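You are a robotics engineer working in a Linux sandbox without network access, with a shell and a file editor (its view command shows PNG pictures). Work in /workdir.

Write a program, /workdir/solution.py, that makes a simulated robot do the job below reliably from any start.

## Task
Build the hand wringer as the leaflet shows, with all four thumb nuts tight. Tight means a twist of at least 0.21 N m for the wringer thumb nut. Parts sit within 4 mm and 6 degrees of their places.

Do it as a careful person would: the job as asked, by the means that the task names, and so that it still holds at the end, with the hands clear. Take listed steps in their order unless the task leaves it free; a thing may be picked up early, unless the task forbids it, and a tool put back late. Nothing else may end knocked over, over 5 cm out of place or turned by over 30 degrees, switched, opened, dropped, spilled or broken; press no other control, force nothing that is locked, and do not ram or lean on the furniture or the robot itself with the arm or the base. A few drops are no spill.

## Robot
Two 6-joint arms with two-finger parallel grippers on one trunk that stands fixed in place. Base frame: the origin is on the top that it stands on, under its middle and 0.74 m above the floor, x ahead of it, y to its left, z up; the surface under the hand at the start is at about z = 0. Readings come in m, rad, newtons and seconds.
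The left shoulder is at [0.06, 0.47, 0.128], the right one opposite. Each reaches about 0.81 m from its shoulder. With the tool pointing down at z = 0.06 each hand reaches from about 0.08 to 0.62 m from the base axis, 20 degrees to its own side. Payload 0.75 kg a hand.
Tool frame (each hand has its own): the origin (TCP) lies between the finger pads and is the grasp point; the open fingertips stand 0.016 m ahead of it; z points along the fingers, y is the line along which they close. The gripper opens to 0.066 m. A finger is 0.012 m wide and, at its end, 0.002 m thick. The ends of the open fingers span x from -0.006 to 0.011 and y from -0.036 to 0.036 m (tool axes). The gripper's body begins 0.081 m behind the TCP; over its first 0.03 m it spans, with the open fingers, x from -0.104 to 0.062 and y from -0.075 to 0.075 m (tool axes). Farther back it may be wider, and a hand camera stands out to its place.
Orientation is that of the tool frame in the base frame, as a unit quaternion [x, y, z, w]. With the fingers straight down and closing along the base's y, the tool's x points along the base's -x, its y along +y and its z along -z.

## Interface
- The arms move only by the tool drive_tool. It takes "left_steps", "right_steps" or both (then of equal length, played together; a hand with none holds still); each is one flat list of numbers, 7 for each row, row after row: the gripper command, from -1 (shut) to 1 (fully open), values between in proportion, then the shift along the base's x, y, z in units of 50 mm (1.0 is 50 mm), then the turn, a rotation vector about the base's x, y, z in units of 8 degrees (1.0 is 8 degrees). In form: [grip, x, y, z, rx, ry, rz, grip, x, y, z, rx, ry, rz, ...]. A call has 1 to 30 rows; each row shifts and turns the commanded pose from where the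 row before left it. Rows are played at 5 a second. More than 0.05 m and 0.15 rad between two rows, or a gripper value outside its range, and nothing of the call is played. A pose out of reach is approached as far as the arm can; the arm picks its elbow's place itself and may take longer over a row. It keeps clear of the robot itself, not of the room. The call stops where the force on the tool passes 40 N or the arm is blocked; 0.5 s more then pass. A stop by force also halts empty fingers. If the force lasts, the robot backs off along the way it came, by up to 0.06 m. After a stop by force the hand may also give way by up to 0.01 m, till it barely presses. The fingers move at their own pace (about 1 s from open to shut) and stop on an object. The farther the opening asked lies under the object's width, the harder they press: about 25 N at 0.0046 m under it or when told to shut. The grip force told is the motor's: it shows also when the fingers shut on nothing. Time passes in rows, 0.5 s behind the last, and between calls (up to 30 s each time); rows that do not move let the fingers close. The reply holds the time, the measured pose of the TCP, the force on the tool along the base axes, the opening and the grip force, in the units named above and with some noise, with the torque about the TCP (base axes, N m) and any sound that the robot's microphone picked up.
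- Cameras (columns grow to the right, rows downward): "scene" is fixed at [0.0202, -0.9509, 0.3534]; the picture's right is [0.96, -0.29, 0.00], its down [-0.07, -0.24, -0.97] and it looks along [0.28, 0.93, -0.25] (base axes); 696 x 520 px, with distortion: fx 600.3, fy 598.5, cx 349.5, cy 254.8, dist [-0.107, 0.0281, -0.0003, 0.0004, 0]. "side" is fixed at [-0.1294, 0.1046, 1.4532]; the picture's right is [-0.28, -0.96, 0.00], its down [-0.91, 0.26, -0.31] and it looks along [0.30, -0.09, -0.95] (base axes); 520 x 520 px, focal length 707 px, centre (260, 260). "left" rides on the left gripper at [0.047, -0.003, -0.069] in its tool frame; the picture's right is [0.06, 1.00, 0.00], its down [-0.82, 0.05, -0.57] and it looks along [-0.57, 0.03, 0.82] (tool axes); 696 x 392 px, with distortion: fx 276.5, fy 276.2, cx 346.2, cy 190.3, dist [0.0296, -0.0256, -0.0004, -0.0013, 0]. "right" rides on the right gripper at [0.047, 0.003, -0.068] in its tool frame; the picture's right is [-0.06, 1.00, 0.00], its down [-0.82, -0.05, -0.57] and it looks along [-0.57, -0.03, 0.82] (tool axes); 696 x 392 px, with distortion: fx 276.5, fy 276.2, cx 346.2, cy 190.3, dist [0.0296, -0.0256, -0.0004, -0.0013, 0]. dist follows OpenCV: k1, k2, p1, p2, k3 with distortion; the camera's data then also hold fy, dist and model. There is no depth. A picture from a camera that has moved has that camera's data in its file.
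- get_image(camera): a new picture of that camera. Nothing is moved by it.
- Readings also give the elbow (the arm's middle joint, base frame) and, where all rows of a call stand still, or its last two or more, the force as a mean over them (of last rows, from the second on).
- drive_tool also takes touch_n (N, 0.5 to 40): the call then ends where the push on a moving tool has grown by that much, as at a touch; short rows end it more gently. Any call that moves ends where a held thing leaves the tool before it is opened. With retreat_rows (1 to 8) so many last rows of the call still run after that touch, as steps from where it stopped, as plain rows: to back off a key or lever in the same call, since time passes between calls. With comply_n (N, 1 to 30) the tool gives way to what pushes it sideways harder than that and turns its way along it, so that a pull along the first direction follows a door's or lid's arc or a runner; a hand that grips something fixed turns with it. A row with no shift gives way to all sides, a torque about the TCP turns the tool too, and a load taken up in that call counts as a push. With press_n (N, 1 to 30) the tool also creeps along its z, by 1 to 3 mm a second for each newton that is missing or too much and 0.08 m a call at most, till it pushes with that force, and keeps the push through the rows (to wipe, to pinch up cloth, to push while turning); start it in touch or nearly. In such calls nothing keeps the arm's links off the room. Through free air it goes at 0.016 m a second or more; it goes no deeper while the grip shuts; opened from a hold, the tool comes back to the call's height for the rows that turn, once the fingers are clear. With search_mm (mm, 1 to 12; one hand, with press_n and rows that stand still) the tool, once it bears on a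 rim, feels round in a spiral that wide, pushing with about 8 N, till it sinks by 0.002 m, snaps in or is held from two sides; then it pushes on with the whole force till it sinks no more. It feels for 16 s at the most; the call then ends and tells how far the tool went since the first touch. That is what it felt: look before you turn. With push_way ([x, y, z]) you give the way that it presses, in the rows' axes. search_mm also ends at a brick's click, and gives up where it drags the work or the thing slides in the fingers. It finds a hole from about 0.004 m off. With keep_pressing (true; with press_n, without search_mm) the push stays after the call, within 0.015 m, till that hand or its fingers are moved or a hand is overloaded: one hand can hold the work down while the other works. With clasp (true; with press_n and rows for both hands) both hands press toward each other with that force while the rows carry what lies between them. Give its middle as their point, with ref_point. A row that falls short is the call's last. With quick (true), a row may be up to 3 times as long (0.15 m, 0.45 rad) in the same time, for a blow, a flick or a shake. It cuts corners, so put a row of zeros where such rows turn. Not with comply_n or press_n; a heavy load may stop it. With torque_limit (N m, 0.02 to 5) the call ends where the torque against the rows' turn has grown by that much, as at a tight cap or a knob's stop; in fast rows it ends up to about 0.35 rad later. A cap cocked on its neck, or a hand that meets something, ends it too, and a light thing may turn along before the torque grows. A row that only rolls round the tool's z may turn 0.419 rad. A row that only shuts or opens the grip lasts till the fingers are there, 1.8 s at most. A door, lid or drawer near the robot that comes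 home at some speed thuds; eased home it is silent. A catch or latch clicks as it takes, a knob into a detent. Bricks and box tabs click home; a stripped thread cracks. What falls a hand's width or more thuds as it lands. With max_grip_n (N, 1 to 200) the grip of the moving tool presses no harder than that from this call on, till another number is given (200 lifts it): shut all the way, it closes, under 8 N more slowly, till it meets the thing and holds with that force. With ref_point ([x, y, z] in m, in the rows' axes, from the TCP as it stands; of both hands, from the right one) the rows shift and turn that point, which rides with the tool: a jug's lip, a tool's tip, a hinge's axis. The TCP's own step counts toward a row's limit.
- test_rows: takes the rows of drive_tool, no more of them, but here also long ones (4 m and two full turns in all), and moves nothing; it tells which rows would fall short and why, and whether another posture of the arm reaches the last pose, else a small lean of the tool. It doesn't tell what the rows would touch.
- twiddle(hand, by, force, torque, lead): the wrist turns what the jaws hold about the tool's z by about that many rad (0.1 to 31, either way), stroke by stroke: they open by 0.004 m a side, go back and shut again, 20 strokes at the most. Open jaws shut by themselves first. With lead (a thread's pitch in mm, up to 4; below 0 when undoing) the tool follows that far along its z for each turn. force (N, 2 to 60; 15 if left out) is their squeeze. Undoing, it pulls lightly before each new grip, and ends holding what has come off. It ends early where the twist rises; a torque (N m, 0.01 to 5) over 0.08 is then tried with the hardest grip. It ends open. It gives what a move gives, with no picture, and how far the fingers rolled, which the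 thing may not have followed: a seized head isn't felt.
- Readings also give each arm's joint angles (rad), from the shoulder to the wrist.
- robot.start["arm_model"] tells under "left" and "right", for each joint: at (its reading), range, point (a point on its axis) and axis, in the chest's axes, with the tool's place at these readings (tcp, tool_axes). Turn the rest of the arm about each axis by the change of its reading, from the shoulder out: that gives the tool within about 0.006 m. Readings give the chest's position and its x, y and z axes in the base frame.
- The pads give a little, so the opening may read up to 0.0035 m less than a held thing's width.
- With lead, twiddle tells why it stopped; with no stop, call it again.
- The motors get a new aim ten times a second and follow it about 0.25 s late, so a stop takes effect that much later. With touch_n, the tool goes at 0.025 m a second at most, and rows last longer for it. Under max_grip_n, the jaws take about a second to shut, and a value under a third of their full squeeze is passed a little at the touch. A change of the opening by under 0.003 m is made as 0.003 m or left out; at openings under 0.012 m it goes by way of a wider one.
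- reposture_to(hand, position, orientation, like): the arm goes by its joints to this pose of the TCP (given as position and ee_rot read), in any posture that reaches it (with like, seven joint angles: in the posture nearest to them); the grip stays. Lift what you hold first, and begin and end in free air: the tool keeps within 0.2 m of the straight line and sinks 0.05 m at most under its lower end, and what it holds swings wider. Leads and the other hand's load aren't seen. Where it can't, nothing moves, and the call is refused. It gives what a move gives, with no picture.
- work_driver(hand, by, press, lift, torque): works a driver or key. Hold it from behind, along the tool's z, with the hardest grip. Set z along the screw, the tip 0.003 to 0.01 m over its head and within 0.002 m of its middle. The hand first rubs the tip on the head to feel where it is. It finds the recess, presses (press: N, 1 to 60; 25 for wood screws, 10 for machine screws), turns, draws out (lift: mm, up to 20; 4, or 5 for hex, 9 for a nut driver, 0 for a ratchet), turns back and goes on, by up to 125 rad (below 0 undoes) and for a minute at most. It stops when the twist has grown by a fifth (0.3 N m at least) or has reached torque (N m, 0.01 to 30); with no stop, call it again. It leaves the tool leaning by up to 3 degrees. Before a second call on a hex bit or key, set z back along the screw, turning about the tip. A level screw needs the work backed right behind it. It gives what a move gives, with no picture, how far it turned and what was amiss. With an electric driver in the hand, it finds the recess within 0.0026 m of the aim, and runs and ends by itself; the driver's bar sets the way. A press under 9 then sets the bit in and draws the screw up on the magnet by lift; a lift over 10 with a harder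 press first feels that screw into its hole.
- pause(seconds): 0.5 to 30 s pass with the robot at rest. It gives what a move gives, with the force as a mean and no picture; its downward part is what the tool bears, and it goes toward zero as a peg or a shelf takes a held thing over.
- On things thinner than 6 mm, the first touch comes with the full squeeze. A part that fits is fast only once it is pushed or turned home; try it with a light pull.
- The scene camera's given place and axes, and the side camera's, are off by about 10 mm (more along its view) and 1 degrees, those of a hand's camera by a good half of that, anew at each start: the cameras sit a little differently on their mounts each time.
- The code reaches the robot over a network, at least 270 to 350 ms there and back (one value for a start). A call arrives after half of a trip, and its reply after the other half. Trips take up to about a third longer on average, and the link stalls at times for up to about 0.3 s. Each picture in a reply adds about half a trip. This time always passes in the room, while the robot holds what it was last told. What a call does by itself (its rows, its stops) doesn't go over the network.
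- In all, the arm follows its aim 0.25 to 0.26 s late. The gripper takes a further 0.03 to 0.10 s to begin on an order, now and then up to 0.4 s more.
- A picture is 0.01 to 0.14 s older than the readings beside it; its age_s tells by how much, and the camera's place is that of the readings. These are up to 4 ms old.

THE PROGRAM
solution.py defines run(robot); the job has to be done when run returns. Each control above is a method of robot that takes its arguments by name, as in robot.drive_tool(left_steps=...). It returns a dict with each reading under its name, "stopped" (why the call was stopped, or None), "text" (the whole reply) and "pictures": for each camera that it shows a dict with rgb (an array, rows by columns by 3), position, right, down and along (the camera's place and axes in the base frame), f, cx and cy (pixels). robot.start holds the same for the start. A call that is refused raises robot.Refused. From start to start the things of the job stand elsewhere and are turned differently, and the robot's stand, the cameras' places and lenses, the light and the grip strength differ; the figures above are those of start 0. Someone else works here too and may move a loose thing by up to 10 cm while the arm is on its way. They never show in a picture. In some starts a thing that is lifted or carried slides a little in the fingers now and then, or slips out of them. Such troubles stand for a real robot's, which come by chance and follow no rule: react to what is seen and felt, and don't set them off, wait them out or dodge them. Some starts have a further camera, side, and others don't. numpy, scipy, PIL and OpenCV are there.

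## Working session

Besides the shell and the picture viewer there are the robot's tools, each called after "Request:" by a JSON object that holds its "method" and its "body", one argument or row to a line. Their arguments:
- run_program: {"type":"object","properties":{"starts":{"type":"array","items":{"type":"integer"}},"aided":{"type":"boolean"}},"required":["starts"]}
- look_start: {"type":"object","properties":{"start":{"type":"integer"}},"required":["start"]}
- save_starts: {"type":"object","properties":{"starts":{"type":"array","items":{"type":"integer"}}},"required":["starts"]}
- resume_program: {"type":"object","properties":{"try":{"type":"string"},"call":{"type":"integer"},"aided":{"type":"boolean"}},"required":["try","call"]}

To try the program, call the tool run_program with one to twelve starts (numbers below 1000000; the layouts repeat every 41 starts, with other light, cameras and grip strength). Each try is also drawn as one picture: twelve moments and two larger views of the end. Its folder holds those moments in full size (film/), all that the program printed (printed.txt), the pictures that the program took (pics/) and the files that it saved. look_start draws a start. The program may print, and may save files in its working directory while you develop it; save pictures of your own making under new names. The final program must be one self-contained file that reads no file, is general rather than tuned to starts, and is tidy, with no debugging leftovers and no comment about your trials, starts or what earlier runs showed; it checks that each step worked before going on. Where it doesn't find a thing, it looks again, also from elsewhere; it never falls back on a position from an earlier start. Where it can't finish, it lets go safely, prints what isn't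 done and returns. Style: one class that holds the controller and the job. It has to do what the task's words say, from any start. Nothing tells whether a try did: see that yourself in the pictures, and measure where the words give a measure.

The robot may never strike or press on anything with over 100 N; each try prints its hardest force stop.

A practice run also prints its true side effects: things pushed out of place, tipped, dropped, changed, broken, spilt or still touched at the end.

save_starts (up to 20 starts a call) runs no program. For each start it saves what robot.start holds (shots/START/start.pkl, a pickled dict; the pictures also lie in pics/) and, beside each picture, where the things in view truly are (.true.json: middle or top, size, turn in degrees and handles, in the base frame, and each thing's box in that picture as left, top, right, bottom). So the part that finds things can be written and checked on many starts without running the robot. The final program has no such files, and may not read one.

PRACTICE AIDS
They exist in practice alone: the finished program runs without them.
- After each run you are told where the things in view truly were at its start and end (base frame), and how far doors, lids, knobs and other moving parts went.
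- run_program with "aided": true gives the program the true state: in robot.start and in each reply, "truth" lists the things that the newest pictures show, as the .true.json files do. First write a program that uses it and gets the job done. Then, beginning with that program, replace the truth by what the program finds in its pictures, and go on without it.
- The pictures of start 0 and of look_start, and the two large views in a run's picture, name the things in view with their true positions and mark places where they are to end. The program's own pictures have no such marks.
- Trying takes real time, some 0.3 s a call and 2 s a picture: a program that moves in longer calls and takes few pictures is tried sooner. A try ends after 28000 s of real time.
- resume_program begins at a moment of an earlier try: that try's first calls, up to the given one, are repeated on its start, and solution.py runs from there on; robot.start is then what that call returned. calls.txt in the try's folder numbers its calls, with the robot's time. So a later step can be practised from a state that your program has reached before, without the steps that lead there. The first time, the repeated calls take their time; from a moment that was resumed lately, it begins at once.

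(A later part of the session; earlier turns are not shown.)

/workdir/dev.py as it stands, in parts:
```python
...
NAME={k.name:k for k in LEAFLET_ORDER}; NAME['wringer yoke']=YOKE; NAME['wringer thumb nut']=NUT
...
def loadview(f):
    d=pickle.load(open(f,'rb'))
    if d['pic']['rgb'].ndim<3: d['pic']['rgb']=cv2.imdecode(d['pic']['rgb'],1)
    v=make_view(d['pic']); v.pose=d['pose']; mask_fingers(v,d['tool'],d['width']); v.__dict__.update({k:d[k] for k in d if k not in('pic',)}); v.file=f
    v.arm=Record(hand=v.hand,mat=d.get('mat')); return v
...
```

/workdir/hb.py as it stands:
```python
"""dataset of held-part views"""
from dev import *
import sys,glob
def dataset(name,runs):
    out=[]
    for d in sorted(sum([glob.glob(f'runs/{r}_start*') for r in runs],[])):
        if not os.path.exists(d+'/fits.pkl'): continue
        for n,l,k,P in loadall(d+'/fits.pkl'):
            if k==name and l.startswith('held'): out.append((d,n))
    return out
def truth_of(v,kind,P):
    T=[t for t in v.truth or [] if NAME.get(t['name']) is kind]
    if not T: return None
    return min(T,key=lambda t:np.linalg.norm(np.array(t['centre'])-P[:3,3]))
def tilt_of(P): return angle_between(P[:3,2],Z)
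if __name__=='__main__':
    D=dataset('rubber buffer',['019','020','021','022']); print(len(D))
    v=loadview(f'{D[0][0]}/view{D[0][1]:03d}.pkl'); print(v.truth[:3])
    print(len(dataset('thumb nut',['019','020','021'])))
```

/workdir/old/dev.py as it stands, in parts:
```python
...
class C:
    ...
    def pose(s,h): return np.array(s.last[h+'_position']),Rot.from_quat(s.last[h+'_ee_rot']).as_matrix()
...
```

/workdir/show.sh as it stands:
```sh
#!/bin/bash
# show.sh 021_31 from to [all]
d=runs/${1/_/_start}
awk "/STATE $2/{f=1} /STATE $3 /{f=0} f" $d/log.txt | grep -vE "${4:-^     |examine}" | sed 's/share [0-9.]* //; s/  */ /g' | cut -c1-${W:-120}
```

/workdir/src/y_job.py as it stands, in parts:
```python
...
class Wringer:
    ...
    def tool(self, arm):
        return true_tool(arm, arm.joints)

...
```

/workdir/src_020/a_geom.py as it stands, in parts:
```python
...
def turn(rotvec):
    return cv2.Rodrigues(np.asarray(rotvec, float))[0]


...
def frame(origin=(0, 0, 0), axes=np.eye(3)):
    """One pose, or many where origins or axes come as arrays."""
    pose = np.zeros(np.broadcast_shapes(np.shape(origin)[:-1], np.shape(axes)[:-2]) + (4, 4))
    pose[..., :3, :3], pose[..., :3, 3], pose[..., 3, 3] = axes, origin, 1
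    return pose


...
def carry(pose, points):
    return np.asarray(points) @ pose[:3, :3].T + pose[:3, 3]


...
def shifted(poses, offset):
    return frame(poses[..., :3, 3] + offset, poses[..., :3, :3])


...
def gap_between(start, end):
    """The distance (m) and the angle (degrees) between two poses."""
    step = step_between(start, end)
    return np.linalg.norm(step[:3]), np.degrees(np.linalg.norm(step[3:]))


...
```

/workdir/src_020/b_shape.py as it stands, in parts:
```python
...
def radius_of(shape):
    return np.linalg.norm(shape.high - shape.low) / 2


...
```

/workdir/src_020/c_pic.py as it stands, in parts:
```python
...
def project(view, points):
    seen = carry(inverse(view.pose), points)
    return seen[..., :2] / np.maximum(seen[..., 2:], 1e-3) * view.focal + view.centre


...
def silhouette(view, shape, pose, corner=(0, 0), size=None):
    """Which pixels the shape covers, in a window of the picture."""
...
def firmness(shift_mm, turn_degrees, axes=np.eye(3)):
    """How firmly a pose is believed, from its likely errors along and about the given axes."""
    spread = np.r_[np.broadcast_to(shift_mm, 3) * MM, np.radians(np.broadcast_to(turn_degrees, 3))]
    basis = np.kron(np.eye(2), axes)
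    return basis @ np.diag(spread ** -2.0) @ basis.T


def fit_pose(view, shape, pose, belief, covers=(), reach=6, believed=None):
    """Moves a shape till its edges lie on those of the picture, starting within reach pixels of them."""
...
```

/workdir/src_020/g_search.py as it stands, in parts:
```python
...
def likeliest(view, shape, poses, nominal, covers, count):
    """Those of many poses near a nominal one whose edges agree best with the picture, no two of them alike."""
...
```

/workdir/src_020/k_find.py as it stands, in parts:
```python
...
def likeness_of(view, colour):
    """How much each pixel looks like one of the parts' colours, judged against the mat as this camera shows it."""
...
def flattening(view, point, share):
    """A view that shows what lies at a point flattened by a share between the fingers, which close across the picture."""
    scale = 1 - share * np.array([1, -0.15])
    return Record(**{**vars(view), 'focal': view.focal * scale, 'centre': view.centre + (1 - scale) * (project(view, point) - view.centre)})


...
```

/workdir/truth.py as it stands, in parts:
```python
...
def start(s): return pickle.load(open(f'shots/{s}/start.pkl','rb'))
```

```bash
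cd /workdir; cat > hb2.py <<'E'
from hb import *
from multiprocessing import Pool
def colour_fit(view,kind,pose):
    """share of the colour inside the outline less that just outside it"""
    c=project(view,pose[:3,3]); r=int(1.6*radius_of(kind.shape)*view.focal[0]/np.linalg.norm(pose[:3,3]-view.pose[:3,3]))
    inner=silhouette(view,kind.shape,pose)>0
    outer=(cv2.dilate(inner.view(np.uint8),np.ones((13,13)))>inner)&view.usable
    rim=inner&(cv2.erode(inner.view(np.uint8),np.ones((13,13)))==0)&view.usable
    L=likeness_of(view,kind.colour)
    return L[rim].sum()/max(rim.sum(),20)-L[outer].sum()/max(outer.sum(),20)
def fit2(view,kind,tool,held,covers,W=0.5,count=3,S=0.45):
    radius, pads, believed = radius_of(kind.shape), carry(tool, PAD), tool @ held
    view = flattening(view, believed[:3, 3], kind.squash)
    swings = np.linspace(-S, S, 2 * int(max(S * radius / (2 * MM), 4*S/.45)) + 1)
    steps = np.arange(-5, 6) * 2 * MM
    slides = np.array(list(product([0] if kind.ledge else steps, [0], steps))) @ tool[:3, :3].T
    swung = np.array([frame(pads, turn(tool[:3, 1] * angle)) @ shifted(believed, -pads) for angle in swings])
    starts = likeliest(view, kind.shape, shifted(swung[:, None], slides).reshape(-1, 4, 4), believed, covers, count)
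    near, wide = (firmness((0.1 if kind.ledge else slide, 0.7, slide), np.array([1.5, swing, 1.5]) * min(1, 0.04 / radius), tool[:3, :3])
                  for slide, swing in ((0.5, 1.5), (2.5, 6)))
    fits = [fit_pose(view, kind.shape, believed, near, covers, 5)]
    fits += [fit_pose(view, kind.shape, start, wide, covers, 8) for start in (believed, *starts)]
    for f in fits: f.col=colour_fit(view,kind,f.pose); f.gap=gap_between(believed,f.pose)
    return fits
def one(a):
    d,n=a; v=loadview(f'{d}/view{n:03d}.pkl')
    if not v.held or v.station is None: return None
    kind=NAME[v.held[0]]; t=truth_of(v,kind,v.tool@v.held[1])
    if t is None: return None
    fits=fit2(v,kind,v.tool,v.held[1],[Record(shape=STATION,pose=v.station)],count=8)
    return dict(d=d,n=n,hand=v.hand,t=t,z=v.tool[2,3],bel=v.tool@v.held[1],tool=v.tool,cam=v.pose,fits=[dict(pose=f.pose,support=f.support,col=f.col,gap=f.gap) for f in fits])
if __name__=='__main__':
    D=dataset('rubber buffer',['019','020','021','022'])
    with Pool(2) as p: R=[r for r in p.map(one,D,8) if r]
    pickle.dump(R,open('/tmp/hb.pkl','wb')); print(len(R))
E
time python hb2.py
```

```text
1183
real	1m42.737s
user	3m8.276s
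sys	0m13.858s
```

```bash
cd /workdir; cat > hb3.py <<'E'
from hb import *
R=pickle.load(open('/tmp/hb.pkl','rb'))
def fold(t): return min(t,180-t)
def ev(W,count=3,slidw=6,sw=0.002,show=False):
    E=[];bad=[]
    for r in R:
        if r['z']<0.11: continue
        F=r['fits'][:2+count]
        m=[f['support']+W*f['col']-0.05*(i>0)-slidw*f['gap'][0]-sw*f['gap'][1] for i,f in enumerate(F)]
        f=F[int(np.argmax(m))]
        e=abs(fold(tilt_of(f['pose']))-fold(r['t']['tilt'])); E.append(e); r['best']=f; r['e']=e
        if e>7: bad.append((r['d'][5:].replace('start',''),r['n'],round(e),fold(r['t']['tilt']),'s%.2f c%.2f'%(f['support'],f['col'])))
    E=np.array(E); print('W',W,'count',count,slidw,sw,'n',len(E),'med %.1f'%np.median(E),'>4 %.3f >7 %.3f >12 %.3f'%((E>4).mean(),(E>7).mean(),(E>12).mean()))
    if show:
        for b in bad: print(*b)
for W in (0,.3,.6,1,2):
    for c in (3,8): ev(W,c)
ev(1,8,3,.001); ev(1,8,show=True)
c=np.array([[r['best']['support'],r['best']['col'],r['e']] for r in R if 'best' in r])
print(np.percentile(c[c[:,2]<4,:2],[1,5,25,50],axis=0))
E
python hb3.py
```

```text
W 0 count 3 6 0.002 n 1015 med 0.5 >4 0.092 >7 0.041 >12 0.025
W 0 count 8 6 0.002 n 1015 med 0.5 >4 0.095 >7 0.043 >12 0.026
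W 0.3 count 3 6 0.002 n 1015 med 0.5 >4 0.091 >7 0.040 >12 0.025
W 0.3 count 8 6 0.002 n 1015 med 0.5 >4 0.093 >7 0.041 >12 0.025
W 0.6 count 3 6 0.002 n 1015 med 0.5 >4 0.092 >7 0.039 >12 0.023
W 0.6 count 8 6 0.002 n 1015 med 0.5 >4 0.098 >7 0.044 >12 0.028
W 1 count 3 6 0.002 n 1015 med 0.5 >4 0.090 >7 0.038 >12 0.022
W 1 count 8 6 0.002 n 1015 med 0.5 >4 0.098 >7 0.045 >12 0.029
W 2 count 3 6 0.002 n 1015 med 0.6 >4 0.098 >7 0.044 >12 0.025
W 2 count 8 6 0.002 n 1015 med 0.6 >4 0.110 >7 0.055 >12 0.034
W 1 count 8 3 0.001 n 1015 med 0.6 >4 0.111 >7 0.052 >12 0.033
W 1 count 8 6 0.002 n 1015 med 0.5 >4 0.098 >7 0.045 >12 0.029
020_11 108 7 9 s0.52 c0.76
020_12 103 9 10 s0.50 c0.72
020_12 104 9 10 s0.54 c0.62
020_12 105 9 4 s0.52 c0.72
020_12 109 8 9 s0.68 c0.83
020_12 110 13 14 s0.55 c0.81
020_12 125 18 1 s0.60 c0.71
020_17 103 7 0 s0.78 c0.51
020_24 98 16 10 s0.38 c0.66
020_24 124 90 90 s0.32 c0.42
020_24 134 17 2 s0.61 c0.18
020_26 137 15 16 s0.57 c0.68
020_26 138 16 17 s0.64 c0.81
020_26 139 20 29 s0.49 c0.60
020_27 127 25 0 s0.61 c0.53
020_27 138 8 9 s0.60 c0.75
020_27 139 8 3 s0.57 c0.59
020_27 141 8 10 s0.53 c0.83
020_27 142 12 13 s0.59 c0.87
020_27 143 11 12 s0.58 c0.85
020_27 144 13 14 s0.56 c0.85
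020_27 145 19 20 s0.60 c0.74
020_27 146 9 37 s0.59 c0.81
020_27 147 17 42 s0.60 c0.56
020_27 148 62 70 s0.47 c0.51
020_27 155 22 0 s0.82 c0.54
020_29 89 9 1 s0.64 c0.27
021_31 105 14 15 s0.47 c0.68
021_36 87 7 2 s0.63 c0.92
021_36 89 8 3 s0.54 c0.90
021_36 90 15 13 s0.44 c0.84
021_36 92 45 48 s0.42 c0.74
021_36 93 29 53 s0.58 c0.45
021_36 94 19 27 s0.46 c0.62
021_36 96 29 31 s0.47 c0.57
021_36 97 29 38 s0.53 c0.54
021_36 98 17 42 s0.55 c0.66
021_36 166 8 9 s0.52 c0.73
022_0 44 23 1 s0.69 c0.83
022_0 48 8 0 s0.53 c0.84
022_14 33 14 0 s0.65 c0.78
022_23 44 15 1 s0.65 c0.70
022_25 65 17 7 s0.54 c0.86
022_25 72 24 50 s0.24 c0.47
022_3 36 26 1 s0.61 c0.72
022_3 50 18 6 s0.67 c0.89
[[0.532 0.433]
 [0.589 0.617]
 [0.662 0.825]
 [0.706 0.874]]
```

```bash
cd /workdir; python zoom.py 60 2.0 020_27:137,138,141,143,145,146,147,148 021_36:86,87,89,90,92,93,96,166
```

```text
(no output)
```

View /tmp/o.png

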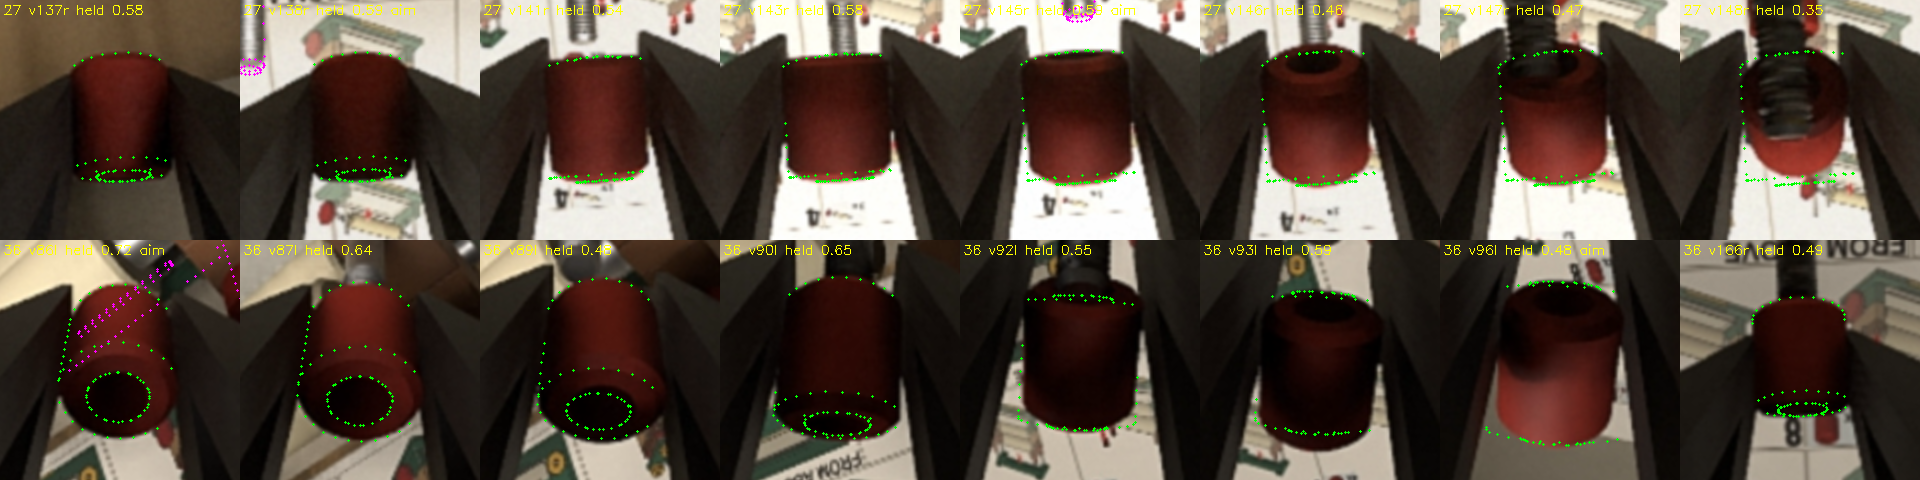

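```bash
cd /workdir; awk '/aim v86/{f=1} /grip v93/{f=0} f' runs/021_start36/log.txt | sed 's/  */ /g' | cut -c1-130; echo; awk '/aim v100/{f=1} /inplace v107/{f=0} f' runs/021_start31/log.txt | sed 's/  */ /g' | cut -c1-130
```

```text
 aim v86 [ 0.9 -0. -1.6] [-0. -0.2 0.2] lean 1 off [ 11.9 -10.3 1. ]
 l t=760 #307 n3 err [ 0.3 0.4 -0.2] [ 0.8 1.5 -1.7 0.7 2.1 -2.8] [ 8.1 -8.8 2.9] w16.2 
 l t=762 #308 n5 err [-1.2 -0.9 0.1] [-1.9 -0.7 0.5 -3.3 0.5 2.1] [ 8.5 -8.2 2.9] w16.2 
 l t=764 #309 n6 err [ 0.1 -0.2 0.2] [-1.4 -2.2 2.7 2.5 -4.3 0.3] [ 8.8 -8.3 2.6] w16.2 
 entry [ 0.1 -0.3 0.2] [-0.1 -0.2 -0.1]
 l t=767 #310 n6 err [-0.6 0.4 4.8] [ -0.6 -11.2 1.3 0.8 -0.9 -2.2] [ 4.9 -5. 2.3] w16.8 
 view 87 crept [-0.1 0.4 -0.2]
 grip v87l 0.64 share 0.84 [ 1.3 -0.1 -2. ] [0.4 2.6 0. ] T[-9.1 1.2 -1.5] t2
 l t=769 #312 n2 err [-0.5 0.1 -0. ] [-0. 0.5 -0.6 -1.5 3. -0.3] [-5. 4.7 -3.9] w17.0 
 view 88 crept [-0.1 0.4 -0.1]
 grip v88l 0.62 share 0.85 [ 0.1 -0. -0.1] [ 0.3 0.3 -0. ] T[-9.3 1.7 -0.7] t2
 l t=771 #314 n5 err [-0.6 -0. -0.2] [-0. -1.7 3.3 -1.9 -1.8 4.2] [ 7. -7.6 2.4] w17.0 
 l t=773 #315 n4 err [-0.4 0.2 0.2] [ 0.2 -2.9 3.9 -1.2 -2.8 -1.8] [ 8. -8.9 2.9] w17.0 
 l t=776 #316 n6 err [1.1 0.6 8.1] [ 1.7 -10.7 -10.1 2.2 5.2 -4.5] [ 1.1 -0.6 7.7] w16.5 
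 l t=777 #317 n2 err [ 0.2 0.6 -0.1] [-0.2 1.5 -1.8 3.3 3.8 -1.8] [-6.7 6.6 -3.5] w16.5 
 view 89 crept [-0.1 0.3 -0.2]
 grip v89l 0.48 share 0.81 [-2.6 0.1 -1.7] [-0.1 11.1 0.2] T[-11.2 3.6 1.8] t3
 l t=780 #319 n9 err [ 1.1 -1.1 -0.3] [ 0.2 6.8 -9. -0.5 3.8 -0.2] [ 0.5 -0.4 3.3] w16.5 
 l t=783 #320 n6 err [-0.2 0.4 -0.9] [-0.6 -0.8 4.1 2.2 -2.9 0.7] [ 0.6 -0.8 2.8] w16.5 
 l t=785 #321 n6 err [1.4 0.1 4.4] [ 1.8 -5.7 -5.2 1.1 0. -3.9] [-0.3 0.3 6.7] w16.5 
 view 90 crept [ 0.2 0.4 -0. ]
 grip v90l 0.65 share 0.79 [-0.9 -0.1 -6.1] [-0.2 10. 0.2] T[-9.3 1.3 -0.5] t13
 l t=787 #323 n2 err [ 0.7 0.4 -1.5] [ 1.5 4.8 -2.4 0.6 3. -0.7] [-0.5 0.5 -4.2] w16.3 
 view 91 crept [-0.6 -0. 0.2]
 grip v91l 0.71 share 0.78 [-0. -0. -0.2] [-0.6 0.2 0.3] T[-9.4 2. -0.6] t14
 l t=790 #325 n8 err [-0. -0.5 1. ] [ 1.3 -2.9 1.6 -5.6 -4.5 5.9] [-0.3 -1. 2.9] w16.3 
 l t=793 #326 n6 err [0.3 0. 3.9] [-1.1 -6.2 -3. 4.6 1.6 -7.8] [-0.4 1.2 6. ] w16.3 
 view 92 crept [-0.1 0.4 -0.2]
 grip v92l 0.55 share 0.70 [-7.5 0. -0.8] [ 0.5 23.9 -0.3] T[-9.9 2.2 -1.4] t48
 l t=795 #328 n2 err [-0.3 0.6 0.8] [-1.1 -1.4 -1.3 4.3 4.7 -3.6] [ 0.5 0. -3.2] w14.7 
 view 93 crept [-0.2 0.2 0.1]

 aim v100 [-0.2 -1.2 -1.4] [0.1 0.4 0.3] lean 31 off [-0.8 2.8 1.7]
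 r t=940 #385 n3 err [-0.6 0.5 -1.7] [ 1.8 3. 1. -0.7 0.6 -4.6] [ 6.7 12.8 4. ] w15.4 
 r t=942 #386 n5 err [ 1.3 -1.3 -0.7] [-4.5 1.2 -0.1 2. 0.9 0.3] [ 8. 11.6 3.8] w15.4 
 r t=945 #387 n6 err [ 0. 0.2 -0.9] [-0.3 -0.8 3.9 1.4 -4.4 1.6] [ 7.9 12.1 4.7] w15.4 
 entry [ 0. 0.2 -0.9] [0.1 0. 0. ]
 r t=947 #388 n6 err [-0.8 0.3 7. ] [ 3.1 -12.1 -2.7 -3.8 0.3 -2. ] [ 6.7 10.6 6.3] w15.4 
 r t=948 #389 n2 err [-1. -1.1 -1.7] [ 0.7 -1. 7.4 -0.3 1.1 -0.6] [-1.8 -4.6 -3.6] w15.4 
 view 101 crept [-0.2 0.1 -0.2]
 grip v101r 0.73 share 0.82 [ 0.1 0.1 -0.2] [-1. 0.2 -0.6] T[-3.9 0.2 4.6] t174
 r t=951 #391 n4 err [-0.4 0.4 1.7] [ 1.2 -2.6 -1.4 -0.1 0. 4.8] [ 7. 13.2 3.2] w15.4 
 r t=953 #392 n4 err [1.1 0.1 0.4] [-1.1 4.6 -8.2 -2.2 4.8 -5. ] [ 8.9 12.3 2.9] w15.4 
 r t=955 #393 n4 err [-0. -1.1 -0.9] [-1.3 -3.7 9.1 0.5 -4.7 -0.9] [ 7.5 11.1 3. ] w15.4 
 r t=957 #394 n4 err [-1.2 0.3 -0.1] [ 2.6 -4.7 8.3 -0.4 -5.6 2.8] [ 7.4 11.7 3.3] w15.4 
 r t=959 #395 n6 err [-1.4 2.4 6.1] [ 6. -3.4 -14.2 -2.6 7.3 -1.2] [-0.3 1.1 6.6] w15.4 
 view 102 crept [-0. -0.2 0. ]
 grip v102r 0.75 share 0.74 [ 0.3 0. -1.9] [ 0.2 -1.6 0.1] T[-4.1 0.4 3.9] t177
 r t=961 #397 n2 err [ 0. -0. -0.8] [-0.7 6.1 -7.8 1.3 8.7 -1.1] [ -8. -10.5 -4.3] w15.4 
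 view 103 crept [ 0.1 -0.3 -0.3]
 grip v103r 0.76 share 0.81 [-0.2 -0.1 -0.1] [ 0.4 -1. 0.2] T[-4. -0.2 4.1] t177
 r t=964 #399 n5 err [ 0.8 -0.2 0.1] [-0.7 1.2 -1.6 -2.5 0.3 4.1] [6.1 8.8 1.4] w15.4 
 r t=966 #400 n4 err [-0.6 1.4 0.8] [ 1.9 2.1 -6.7 1.6 2.8 -1.3] [ 7.3 11.7 2.1] w15.4 
 r t=968 #401 n4 err [ 0.9 -0.2 -0.5] [-1.3 3.6 -3.7 -1.6 2.5 -3.4] [ 7.3 12. 3.3] w15.4 
 r t=969 #402 n4 err [-0.6 -0.1 0.4] [-0.3 -2. 0.7 3.4 0.6 -4.6] [ 7.4 11.3 2.6] w15.4 
 r t=972 #403 n6 err [-1.2 0.9 6.1] [ 7.4 -10.4 0.1 -11.7 -0.3 9.1] [3.5 7.7 9.7] w15.4 
 view 104 crept [ 0.1 0.1 -0.2]
 grip v104r 0.61 share 0.67 [-0.1 -0. 0. ] [-0.2 0.9 -0.1] T[-3.4 -0.3 4.8] t177
 r t=974 #405 n4 err [-2.3 2.7 4.9] [ 12. -7.5 -0. -13.8 -2.1 5.2] [-1.2 0.9 7.3] w16.2 
 view 105 crept [ 0.2 0. -0. ]
 grip v105r 0.51 share 0.58 [-3. 0.4 8.9] [ 0.4 -1.2 0.2] T[-5.2 1.3 19.8] t165
 entered True [-1.5 0.2 -3.8] [ 1.2 -0.2 0.5] calls 19
 r t=977 #407 n2 err [-1.3 0.6 6.6] [ 5.9 -7.4 -7.6 -8.2 8.8 5.9] [-8.4 -8.4 3.3] w16.2 
 lowered True [-1.1 0.7 29.4] [ 0.3 -0.7 -0.2]
 r open 25.2 -> w25.4 f0.1
 r t=982 #409 n10 err [ 0.1 -0.9 -1.2] [ 0.1 -0.1 5.4 -3.3 0.2 8.5] [ -6. -12. -6.4] w25.4 
 view 106 crept [ 0.1 -0. -0.3]
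 r t=985 #411 n6 err [-0.1 2.2 6. ] [ 3.6 -9. -5. -2.8 -5.8 -0.3] [ 5.2 10.8 4.2] w25.7 
 r open 66.0 -> w65.6 f0.2
 view 107 crept [-0.1 -0. -0.1]
```

```bash
cd /workdir; ./show.sh 021_2 thumb0 spin '^     ' | head -70
```

```text
STATE thumb0 call 519 t 1204 cpu 152
 plan thumb nut left cost 1.06 [ 292.1 -107.8 16.7] up [-0. -0. 1.] lean 23 w28 cpu 0.3
 examine v154 thumb nut True 0.90 [ 2. -3.7 -0.1] [ 0. -0. -0.]
 grip v155l 0.68 [-0.1 0.5 1.7] [-0.4 -1.7 -0.1] T[-10. 2. 2.2] t0
 grip v156l 0.68 [-0. -0.3 0.2] [ 0.5 -0.5 0.2] T[-9.1 -0.6 -0.4] t2
 aim v156 [-0.1 -0.6 0.4] [-0.2 0.1 0. ] lean 25 off [-25.4 15.8 -1.5]
 entry [-0.3 -0.4 1. ] [ 0.3 0.1 -0.3]
 grip v157l 0.76 [-0.3 0.1 -0.3] [0. 0.1 0. ] T[-9.2 0.2 -0.1] t2
 entered True [-0.4 -0.1 -0.2] [-0.1 0. 0.3] calls 2
 grip v158l 0.76 [0.3 0. 0.1] [-0.1 -0.7 -0. ] T[-9. 0.3 0.4] t0
 lowered True [ 0.4 -0.2 -0.8] [-0.7 0.4 0.2]
 inplace v159 True 0.74 [ 0. -0.1 -0.8] [-0. -0. -0.] T[-8.8 -0.6 0. ] t0
STATE thumb1 call 541 t 1249 cpu 154
 plan thumb nut left cost 1.49 [ 202.4 -184.4 16.6] up [0. 0. 1.] lean 30 w28 cpu 0.3
 examine v160 thumb nut True 0.91 [ 0.1 -0.8 -0.2] [-0. 0. 0.]
 grip v161l 0.68 [0.2 0.4 0.3] [ 0.6 -0.8 0.3] T[-10.2 2.7 0.7] t0
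 grip v162l 0.74 [0.2 0. 0.1] [ 0.4 -0.8 0.2] T[-8.9 -0.5 -0.7] t1
 aim v162 [ 0.5 -0.5 0.3] [-0. 0. -0.] lean 32 off [ 1.3 -0.2 0.9]
 entry [-0.4 -0.2 0.3] [-0.1 -0.3 -0. ]
 grip v163l 0.74 [-0.1 -0.1 -0.1] [-0.2 0.4 -0.1] T[-9.4 -0. -1. ] t1
 entered True [ 0.1 -0.1 -0.3] [-0.1 -0.1 0.1] calls 2
 grip v164l 0.76 [ 0.1 0. -0.1] [-0.2 0.2 -0.1] T[-9.2 -0.4 -0.9] t0
 lowered True [0. 0.3 0.5] [-0.1 -0.4 0.2]
 inplace v165 True 0.75 [ 0.1 -0. -0.4] [ 0. -0. 0.] T[-8.8 -0.7 0. ] t0
STATE thumb2 call 564 t 1293 cpu 155
 plan thumb nut right cost 0.96 [ 271.2 -355.4 17.2] up [-0.18 -0.02 0.98] lean 12 w28 cpu 0.6
 examine v166 thumb nut True 0.79 [ 1.4 -0. 0.9] [ 2.6 -0.6 -0.5]
 grip v167r 0.67 [ 1.9 -0.1 -0.7] [ 0.6 10.8 0.3] T[-7.7 -0.6 -1.8] t3
 relay to [ 241.6 -189.7 16.5] up [0. 0. 1.] lean 12
 grip v168r 0.70 [-0.2 -0.1 0.1] [-0.3 1.1 -0. ] T[-7.4 -0.6 -2.2] t2
 examine v169 thumb nut True 0.91 [0.5 0.1 0.2] [-0.1 0.1 -0. ]
 plan thumb nut right cost 1.09 [ 441.1 -261.7 16.6] up [-0. -0. 1.] lean 23 w28 cpu 1.1
 examine v170 thumb nut True 0.91 [ 1. -1.4 -0.4] [ 0. -0. 0.]
 grip v171r 0.72 [ 0. -0.3 -0.2] [0.2 0.1 0.1] T[-7.3 -0.3 0.1] t0
 grip v172r 0.63 [ 0. -0.2 0.1] [ 0.1 -0.4 0. ] T[-8.8 -1.5 -0.2] t1
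 aim v172 [-0.4 -0.2 0.5] [0. 0.1 0. ] lean 23 off [-0.9 2.8 -1.6]
 entry [ 0.1 -0.5 0.1] [ 0.2 0. -0.2]
 grip v173r 0.64 [0. 0.2 0. ] [-0. 0.2 0. ] T[-8.4 -1.1 0.7] t1
 entered True [0.2 0.4 1.9] [ 0.5 -0.1 0.1] calls 2
 grip v174r 0.64 [ 0.2 -0.2 0.1] [ 0. -0.2 0. ] T[-8.2 -0.3 0.6] t2
 lowered True [-0. 0.7 -0.1] [ 0.1 -0.2 0.2]
 inplace v175 True 0.78 [0.3 1. 0.4] [ 0.1 0. -0. ] T[-8.7 0.2 0. ] t0
STATE thumb3 call 602 t 1371 cpu 160
 plan thumb nut right cost 0.76 [ 241.8 -190.1 16.7] up [ 0. -0. 1.] lean 15 w28 cpu 0.5
 examine v176 thumb nut True 0.90 [-0.2 -0.2 -0.3] [ 0. -0. 0.]
 grip v177r 0.76 [ 0.1 -0.3 -1.9] [-0.7 -0.3 -0.2] T[-7.7 0.1 -1.8] t0
 !! #611 stopped in row 12 (right hand): the held thing left the tool; the commanded pose is now the measured one ['hear
 SETBACK the right arm was stopped: stopped in row 12 (right hand): the held thing left the tool; the commanded pose is 
NOTE base [0.0.0.][0.0.0.]
 found thumb nut [348.1 -90.7 16.5] up [-0. 0. 1.]
 plan thumb nut right cost 0.87 [348.1 -90.7 16.5] up [-0. 0. 1.] lean 15 w28 cpu 0.5
 examine v183 thumb nut True 0.84 [0.2 1.6 0.2] [-0. -0. -0.]
 grip v184r 0.65 [-2. -0.3 3.9] [ 0.1 -7.7 0. ] T[-8.1 -1.1 4.3] t180
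 grip v185r 0.60 [ 0.1 -0.1 -0. ] [0.5 0.4 0.2] T[-8.4 -1. 3.9] t173
 aim v185 [-0.1 0.4 0.4] [-0. 0.2 0. ] lean 22 off [ 1. 0.1 -0.9]
 entry [ 0.2 0.6 -1.2] [ 0. 0.4 -0.2]
 grip v186r 0.59 [-0.1 0. 0. ] [-0. 0.1 -0. ] T[-8.4 -1. 4.3] t173
 entered True [-0. -0.3 -0.5] [ 0.2 -0.2 -0.2] calls 2
 grip v187r 0.70 [-0. 0. -0.1] [-0.1 -0. -0. ] T[-8.1 -1.2 4.1] t173
 lowered True [-0.3 -0.1 -4.5] [ 0.1 -0.1 0.1]
 inplace v189 False 0.39 [-0.4 0.3 0.2] [-0.2 0. -0. ] T[-8.7 0.1 -8. ] t180
NOTE notinplace
 SETBACK the thumb nut has not stayed in its place
 SETBACK there is no thumb nut to be seen
 SETBACK there is no thumb nut to be seen
 SETBACK there is no thumb nut to be seen
 SETBACK there is no thumb nut to be seen
 SETBACK there is no thumb nut to be seen
Traceback (most recent call last):
 File "/workdir/src/y_job.py", line 677, in attempt
```

```bash
cd /workdir; python zoom.py 50 2.4 021_2:176-189; grep -h "tilt\|nut" runs/021_start2/*.txt | grep -i "t180\|tilt" | head -3; python - <<'E'
import glob,pickle,collections,json
c=collections.Counter()
for f in glob.glob('/workdir/shots/*/start.pkl'):
    import os
    js=glob.glob(os.path.dirname(f)+'/**/*.true.json',recursive=True)
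    seen={}
    for j in js:
        d=json.load(open(j)); d=d if isinstance(d,list) else d.get('things',d)
        for t in d:
            if 'nut' in t['name']: seen[tuple(t['centre'])]=t.get('tilt')
    for t in seen.values(): c[round(t/10)*10]+=1
print(c)
E
```

```text
Counter({0: 136, 40: 14, 20: 8, 50: 7, 90: 3})
```

View /tmp/o.png

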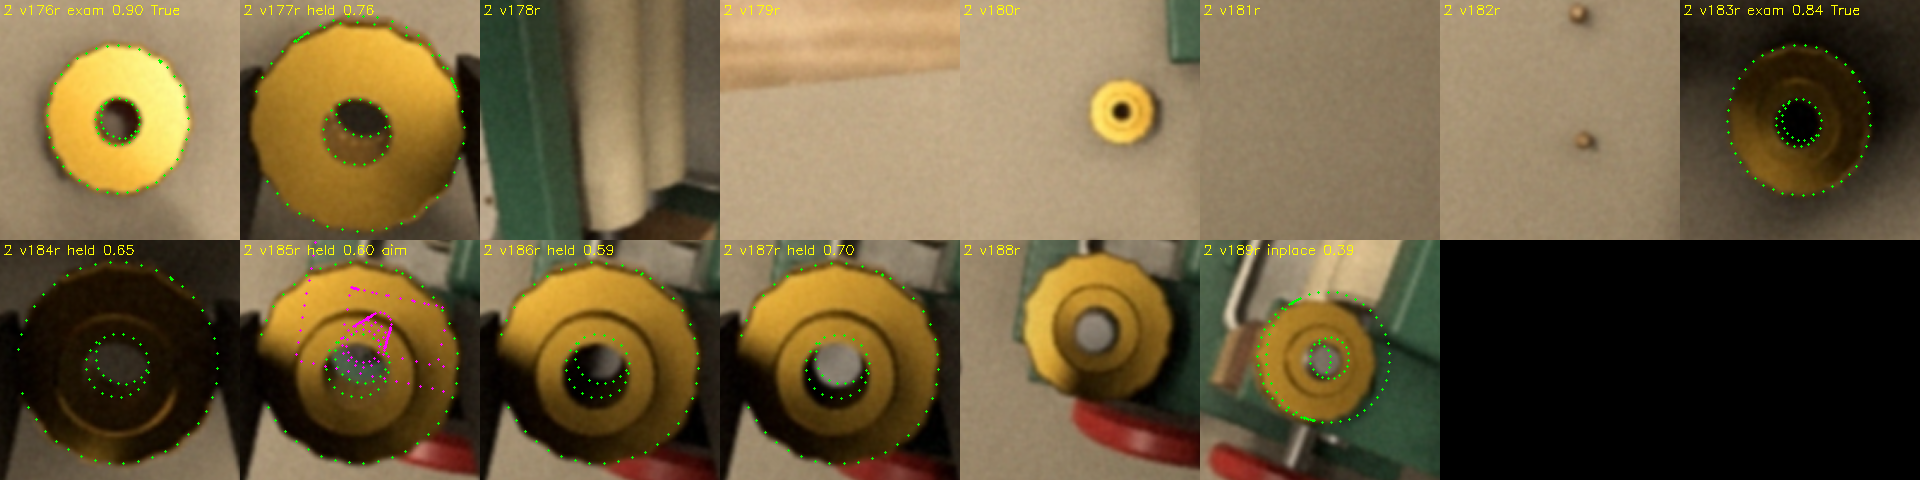

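```bash
cd /workdir; for f in runs/0{15,16,17,18,19,20,21,22}_start*/log.txt; do awk -v F=$f '/^STATE/{s=$2} / plan /{p=$0} / grip v/{g++} / plan /{g=0;aim=0} / aim v/{aim=1} /!! .*left the tool/{match($0,/row [0-9]+/); r=substr($0,RSTART,RLENGTH); print substr(F,6,11), s, "grips", g, "aim", aim, r, substr(p,1,75)}' $f; done | sed 's/  */ /g'; ls -d runs/0{15,16,17,18,19,20,21}_start* | wc -l
```

```text
015_start0/ drip0 grips 1 aim 0 row 8 plan drip pan right cost 1.91 [215.2 40. 19.3] up [-0. -0. 1.] lean 8 
015_start0/ short0 grips 1 aim 0 row 5 plan short bearing block left cost 1.71 [ 232.5 -158.6 18.7] up [-0. 0.
015_start2/ drive0 grips 0 aim 0 row 5 plan drive roller left cost 1.07 [333.9 339.3 51.6] up [-0.04 -0.02 1. 
015_start2/ tall0 grips 1 aim 0 row 5 plan tall bearing block right cost 5.10 [ 534.7 -240. 28.8] up [ 0.13 -
015_start23 thumb0 grips 2 aim 1 row 2 plan thumb nut right cost 0.67 [ 321.1 -227.9 18.3] up [ 0.19 -0. 0.9
015_start64 thumb0 grips 0 aim 0 row 5 plan thumb nut right cost 0.67 [ 195. -205.8 17.1] up [-0.02 0.09 1. 
016_start0/ rubber0 grips 3 aim 1 row 5 plan rubber buffer right cost 3.24 [ 300.2 -205.5 18.8] up [ 0. -0. 1.]
016_start0/ rubber0 grips 3 aim 1 row 8 plan rubber buffer right cost 3.24 [ 300.2 -205.5 18.8] up [ 0. -0. 1.]
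016_start1/ tight0 grips 3 aim 1 row 5 plan thumb nut right cost 0.80 [ 372.5 -178.3 16.5] up [-0. 0. 1.] lea
016_start1/ tight0 grips 3 aim 1 row 1 plan thumb nut right cost 0.80 [ 372.5 -178.3 16.5] up [-0. 0. 1.] lea
016_start1/ tight2 grips 3 aim 1 row 15 plan thumb nut right cost 0.80 [ 372.5 -178.3 16.5] up [-0. 0. 1.] lea
016_start1/ tight2 grips 3 aim 1 row 4 plan thumb nut right cost 0.80 [ 372.5 -178.3 16.5] up [-0. 0. 1.] lea
016_start1/ tight3 grips 3 aim 1 row 19 plan thumb nut right cost 0.80 [ 372.5 -178.3 16.5] up [-0. 0. 1.] lea
016_start1/ tight3 grips 3 aim 1 row 4 plan thumb nut right cost 0.80 [ 372.5 -178.3 16.5] up [-0. 0. 1.] lea
016_start10 tight0 grips 3 aim 1 row 3 plan thumb nut right cost 0.70 [ 360.9 -229.5 16.3] up [-0. -0. 1.] lea
016_start14 rubber0 grips 5 aim 1 row 12 plan rubber buffer left cost 0.74 [186.2 19.6 18.7] up [-0. -0. 1.] lea
016_start20 tight0 grips 3 aim 1 row 14 plan thumb nut right cost 0.68 [ 328.2 -408.7 16.5] up [-0. 0. 1.] lea
016_start20 tight0 grips 3 aim 1 row 3 plan thumb nut right cost 0.68 [ 328.2 -408.7 16.5] up [-0. 0. 1.] lea
016_start20 tight1 grips 3 aim 1 row 7 plan thumb nut right cost 0.68 [ 328.2 -408.7 16.5] up [-0. 0. 1.] lea
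016_start20 tight1 grips 3 aim 1 row 3 plan thumb nut right cost 0.68 [ 328.2 -408.7 16.5] up [-0. 0. 1.] lea
016_start20 tight3 grips 3 aim 1 row 6 plan thumb nut right cost 0.68 [ 328.2 -408.7 16.5] up [-0. 0. 1.] lea
016_start23 rubber0 grips 3 aim 1 row 6 plan rubber buffer left cost 1.07 [ 316.6 -101.7 18.5] up [ 0. -0. 1.] 
016_start23 yoke0 grips 1 aim 0 row 6 plan yoke left cost 1.45 [444. 319.2 18.3] up [0. 0. 1.] lean 30 w30 cpu
016_start23 tight0 grips 3 aim 1 row 8 plan thumb nut right cost 1.03 [ 359. -156.6 16.4] up [-0. 0. 1.] lea
016_start23 tight0 grips 3 aim 1 row 4 plan thumb nut right cost 1.03 [ 359. -156.6 16.4] up [-0. 0. 1.] lea
016_start23 tight1 grips 3 aim 1 row 4 plan thumb nut right cost 1.03 [ 359. -156.6 16.4] up [-0. 0. 1.] lea
016_start23 tight3 grips 3 aim 1 row 6 plan thumb nut right cost 1.03 [ 359. -156.6 16.4] up [-0. 0. 1.] lea
016_start3/ tight0 grips 3 aim 1 row 17 plan thumb nut right cost 0.69 [ 466.1 -196.3 16.6] up [-0. -0. 1.] lea
016_start3/ tight0 grips 3 aim 1 row 4 plan thumb nut right cost 0.69 [ 466.1 -196.3 16.6] up [-0. -0. 1.] lea
016_start3/ tight1 grips 3 aim 1 row 13 plan thumb nut right cost 0.69 [ 466.1 -196.3 16.6] up [-0. -0. 1.] lea
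016_start3/ tight1 grips 3 aim 1 row 3 plan thumb nut right cost 0.69 [ 466.1 -196.3 16.6] up [-0. -0. 1.] lea
016_start3/ tight2 grips 3 aim 1 row 4 plan thumb nut right cost 0.69 [ 466.1 -196.3 16.6] up [-0. -0. 1.] lea
016_start5/ rubber0 grips 3 aim 1 row 10 plan rubber buffer left cost 1.53 [ 300.5 -144.6 18.9] up [0.01 0.03 1. 
016_start5/ rubber1 grips 5 aim 1 row 4 plan rubber buffer right cost 2.18 [ 371.5 -294.9 18.7] up [ 0. -0. 1.]
016_start6/ tight0 grips 3 aim 1 row 4 plan thumb nut right cost 0.67 [ 265.5 -320.2 16.6] up [ 0. -0. 1.] lea
016_start8/ short1 grips 0 aim 0 row 5 plan short bearing block right cost 1.47 [ 335.2 -381.9 18.7] up [-0. -0
016_start8/ tight0 grips 3 aim 1 row 11 plan thumb nut right cost 0.69 [ 490.3 -246. 16.4] up [-0. -0. 1.] lea
016_start8/ tight0 grips 3 aim 1 row 3 plan thumb nut right cost 0.69 [ 490.3 -246. 16.4] up [-0. -0. 1.] lea
016_start8/ tight1 grips 3 aim 1 row 3 plan thumb nut right cost 0.69 [ 490.3 -246. 16.4] up [-0. -0. 1.] lea
016_start9/ rubber0 grips 3 aim 1 row 9 plan rubber buffer left cost 0.81 [325.1 -67.7 18.8] up [ 0. -0. 1.] lea
018_start14 drip0 grips 0 aim 0 row 5 plan drip pan left cost 1.91 [272.6 2.6 18. ] up [-0. -0. 1.] lean 8 w
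018_start21 rubber1 grips 4 aim 1 row 5 plan rubber buffer left cost 0.58 [236.3 -13.9 18.7] up [-0. 0. 1.] lea
018_start25 thumb1 grips 0 aim 0 row 5 plan thumb nut right cost 1.41 [ 244.4 -452.9 16.8] up [-0. -0. 1.] lea
018_start25 thumb3 grips 0 aim 0 row 5 plan thumb nut right cost 0.44 [ 335. -479.7 18.1] up [-0.03 -0.04 1. 
018_start5/ thumb2 grips 1 aim 0 row 9 plan thumb nut right cost 0.79 [ 266.4 -332. 16.5] up [ 0. -0. 1.] lea
018_start7/ rubber2 grips 3 aim 1 row 7 plan rubber buffer right cost 4.42 [ 437.2 -143.5 18.7] up [-0. -0. 1.]
018_start7/ rubber2 grips 3 aim 1 row 7 plan rubber buffer right cost 4.42 [ 437.2 -143.5 18.7] up [-0. -0. 1.]
020_start24 rubber3 grips 0 aim 0 row 2 plan rubber buffer right cost 6.17 [ 529.8 -368.2 17.7] up [ 1. 0. -0.]
020_start24 rubber3 grips 0 aim 0 row 2 plan rubber buffer right cost 7.02 [ 530. -369.8 17.8] up [ 1. -0. -0.]
020_start26 rubber0 grips 11 aim 1 row 5 plan rubber buffer left cost 3.17 [346.9 -88.1 18.4] up [-0.87 0.5 -0. 
021_start2/ drip0 grips 1 aim 0 row 5 plan tall bearing block right cost 4.57 [ 443.5 -108.1 29.4] up [ 0. -0.
021_start2/ drip0 grips 1 aim 0 row 6 plan tall bearing block right cost 7.98 [416.6 -93.9 27.2] up [0.01 0.93 
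021_start2/ thumb3 grips 1 aim 0 row 12 plan thumb nut right cost 0.76 [ 241.8 -190.1 16.7] up [ 0. -0. 1.] lea
021_start37 yoke0 grips 0 aim 0 row 5 plan yoke left cost 1.02 [452.7 328.1 19.1] up [ 0. -0. 1.] lean 23 w30 
022_start23 cal grips 3 aim 1 row 6 plan rubber buffer left cost 1.00 [ 317.4 -102.5 18.6] up [0. 0. 1.] lea
022_start23 cal grips 3 aim 1 row 5 plan rubber buffer left cost 1.00 [ 317.4 -102.5 18.6] up [0. 0. 1.] lea
62awk: fatal: cannot open file `runs/019_start*/log.txt' for reading: No such file or directory
```

```bash
cd /workdir; for r in 021 020; do for d in runs/${r}_start*; do s=${d#runs/}; echo "$s $(awk '/STATE drip0/{f=1} /STATE drive0/{f=0} f' $d/log.txt | grep -E 'plan drip|aim v|entry|lowered|inplace' | tail -5 | sed 's/plan drip pan \([lr]\)[a-z]* .*lean/\1/; s/w3 cpu.*//; s/aim v[0-9]*//; s/off .*//; s/inplace v[0-9]*/IP/; s/share [0-9.]*//' | tr '\n' ' ' | sed 's/  */ /g; s/\[ /[/g; s/ \]/]/g')"; done; done | cut -c1-260
```

```text
021_start18  r 8 [1.3 0.3 -0.1] [0.1 0.3 0.] lean 8 entry [0. -0.5 0.1] [-0.1 0. -0.2] lowered True [-0.7 1. 1.7] [-0.2 0.6 0.2] IP True 0.53 [-0.5 -1.3 0.8] [-0.3 -0.4 0.1] T[-4.3 6.1 -0.1] t0 
021_start19  l 7 [0.7 0.5 0.4] [-0.2 0.1 -0.] lean 8 entry [-1. 1.3 -0.] [0. 0.1 -0.1] lowered True [1.1 -1.6 3.6] [-0.3 0.1 0.2] IP True 0.46 [-1.4 -1.1 1.7] [0.5 -0.4 -0.] T[2.5 -6.8 -0.1] t0 
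021_start2  l 8 [1.1 0.6 -0.1] [-0.1 0.1 -0.] lean 8 entry [0.1 -0.1 -1.1] [0.2 0.1 -0.1] lowered True [-0. 1. -1.] [5.1 -0.1 0.5] IP True 0.61 [0.3 0.1 0.7] [0.6 -1.5 0.7] T[-7.9 0.8 -0.1] t0 
021_start21  l 8 [0.1 0.5 -0.] [-0.1 -0. 0.1] lean 8 entry [-0.3 -0.4 -1.6] [-0.2 0.3 -0.] lowered True [-0. 0.2 -2.2] [1.4 -0.2 -0.1] IP True 0.66 [0.1 -0.9 0.6] [-0.3 -0.2 0.] T[-4.6 6.4 -0.1] t0 
021_start31  r 8 [0.2 0.2 0.6] [0. 0. -0.] lean 8 entry [-0.2 0.5 1.5] [0.3 -0.2 0.1] lowered True [2.3 -0.6 -0.7] [-0.5 -0.8 0.] IP True 0.34 [-0.1 -1.3 2.1] [0. -1.3 -0.1] T[2.9 -0.3 1.9] t3 
021_start32  l 8 [0.6 0.5 0.1] [-0. 0. 0.] lean 8 entry [-0.2 1.6 -3.] [0.6 0.5 0.1] lowered True [2.2 -1.9 3.2] [-1. -0.8 0.2] IP True 0.46 [1.1 -0.3 1.5] [-1. -0.4 -0.4] T[6.4 1.6 1.9] t3 
021_start33  r 8 [1.3 -1.5 -1.3] [0. 0.1 -0.] lean 8 entry [-0.3 0.2 0.3] [0. -0.4 -0.] lowered True [0.6 0.3 1.7] [0.1 -0.1 -0.] IP True 0.60 [1.1 -0.5 1.] [-0.1 -0.9 -0.1] T[2.7 -1.6 -0.1] t0 
021_start34  l 8 [0.6 -0.2 -0.1] [-0.2 0.3 -0.] lean 8 entry [-0.2 1.1 -1.7] [0.1 -0. -0.2] lowered True [0.4 -0.4 -1.4] [0.8 -0. 0.3] IP True 0.62 [0.5 -0.7 1.3] [0.4 -1.1 0.5] T[-4.7 -3.5 -0.1] t0 
021_start36  l 8 [0.3 0.4 0.] [-0.1 -0. 0.1] lean 8 entry [-0.2 0.1 0.5] [0.3 0. -0.1] lowered True [1.7 0.3 -0.5] [-0.2 -0.6 0.4] IP True 0.66 [-0.4 0.2 1.6] [-0.5 -0.5 -0.1] T[-9.6 3.2 -0.1] t0 
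021_start37  l 13 [0.9 -1.3 0.4] [0.2 0.3 -0.1] lean 9 entry [-0.1 0.7 0.2] [0.2 0. 0.1] lowered True [-0.3 0.2 -0.6] [-0.2 -1.1 0.1] IP True 0.65 [0.1 -0.8 1.] [-0. -0.2 -0.1] T[-2.2 0.6 -0.1] t0 
021_start38  l 8 [0.8 0.9 -0.9] [-0.1 0.1 -0.] lean 8 entry [0.3 -0.1 0.3] [0.2 -0. 0.1] lowered True [1.1 -0.9 0.7] [0. -0.3 0.2] IP True 0.61 [0. -0.2 2.1] [-0.4 -0.3 -0.1] T[-2. -4.9 -0.1] t0 
021_start39  l 8 [1.3 1. -0.1] [-0.1 0.2 0.] lean 8 entry [0.7 -0.8 0.3] [-0.2 0.5 -0.] lowered True [0.2 1.7 3.4] [0. -0.1 0.1] IP True 0.57 [0.5 0. 0.4] [-0.2 -0.5 -0.1] T[2.1 -1. -0.1] t0 
020_start11  r 6 [0.5 -1.2 -0.5] [-0. 0.1 -0.] lean 8 entry [0.1 0.1 0.1] [0.2 -0. 0.] lowered True [0.6 -0.1 2.7] [-0.1 -0.1 -0.1] IP True 0.53 [-1. -0. -0.1] [-0.1 0. 0.] T[4.1 -6.8 -0.1] t0 
020_start12  l 8 [0.3 -0.5 0.3] [0. 0. -0.] lean 8 entry [1.7 -0.9 -0.1] [-0.1 -0.2 0.1] lowered True [0. 1.6 0.2] [0.1 0. 0.5] IP True 0.59 [-0.4 1.1 0.1] [-0.2 -0. 0.7] T[-2.5 -2.5 -0.1] t0 
020_start15  r 8 [-0.3 -0.2 -0.7] [0. 0. -0.] lean 8 entry [0.9 1.1 -0.1] [0. 0. -0.1] lowered True [-1.1 0.5 1.] [0.6 -0.2 0.3] IP True 0.55 [-0.5 -0.8 -0.9] [-0.2 -0.5 0.2] T[4. 0.6 -0.1] t0 
020_start16  r 9 [0.9 -0.6 -1.5] [0.1 0.2 -0.] lean 8 entry [0.7 0.6 0.8] [-0. 0.1 -0.1] lowered True [0.1 -1.1 2.4] [-0.9 0.1 0.1] IP True 0.58 [1.3 -1.4 0.7] [-0.1 -1.1 0.] T[-0.7 -1.6 -0.1] t0 
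020_start17  l 6 [1. -0.1 0.9] [-0.1 0.1 0.] lean 8 entry [0.3 0. 2.2] [0. -0.2 -0.1] lowered True [0.7 -0.4 2.3] [-0.2 -0.4 0.1] IP True 0.51 [-0.1 0. -0.7] [-0.3 1. -0.2] T[-0.1 -1.3 -0.1] t0 
020_start22  r 8 [-0.2 0.7 -0.6] [-0. 0. 0.] lean 8 entry [-0.3 -0.1 -1.6] [-0.2 0.2 -0.2] lowered True [-0.2 0.9 1.7] [0.7 0. -0.1] IP True 0.57 [0.2 -1. 2.] [0.3 -0.4 0.2] T[-3.9 3.1 -0.1] t0 
020_start24  r 4 [0.9 -0.3 -0.4] [0.1 0.2 -0.] lean 8 entry [-0.1 -0.7 1.9] [0.4 -0.1 0.1] lowered True [1.9 0.7 2.7] [0.5 0.1 -0.1] IP True 0.47 [1.7 0.1 1.3] [-0.1 0.3 -0.4] T[-0.4 4.2 1.9] t3 
020_start26  r 8 [-0. -0.1 -0.6] [-0. 0. 0.] lean 8 entry [-1.2 0.5 -4.8] [-0.1 0.1 0.2] lowered True [0.3 -0.2 2.9] [0.3 -0.2 -0.2] IP True 0.61 [-0.6 0.5 0.9] [-0.1 -0.8 -0.2] T[-6.2 1.8 -0.1] t0 
020_start27  l 8 [0.5 0.1 1.2] [-0.1 0.2 0.] lean 8 entry [1.3 0.3 2.2] [-0.3 -0.1 -0.1] lowered True [-0.5 -0.6 -1.3] [-0.2 -0.4 0.2] IP True 0.62 [-0.7 0.1 1.9] [0.1 -0.1 0.4] T[-3.6 1.2 -0.1] t0 
020_start28  r 8 [0.2 -0.5 -0.8] [0.1 0.3 -0.1] lean 8 entry [0.1 0.1 0.2] [0.3 -0. 0.1] lowered True [0. -0.6 -0.3] [-1.5 -0.5 -0.3] IP True 0.63 [1.4 0.1 0.9] [-0.3 -0.7 -0.1] T[6.5 -1. -0.1] t0 
020_start29  r 8 [0.4 -1.1 -1.] [0. 0.2 -0.] lean 7 entry [-0.2 0.2 -0.6] [0.1 -0.1 -0.1] lowered True [-0.3 -0.3 -1.1] [0. -0.2 0.3] IP True 0.60 [-1.2 -0.5 0.8] [-0.8 -1.2 -0.] T[-2.5 -2.1 -0.1] t0 
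020_start30  r 8 [-0.1 0.6 0.3] [0. -0. 0.] lean 8 entry [0.5 0.8 -1.8] [0. -0. -0.1] lowered True [0.7 -0.3 1.2] [0.1 -0.4 0.2] IP True 0.60 [0.3 -0.6 0.6] [-0.6 -0.5 0.1] T[-0.7 -2.1 -0.1] t0 
```

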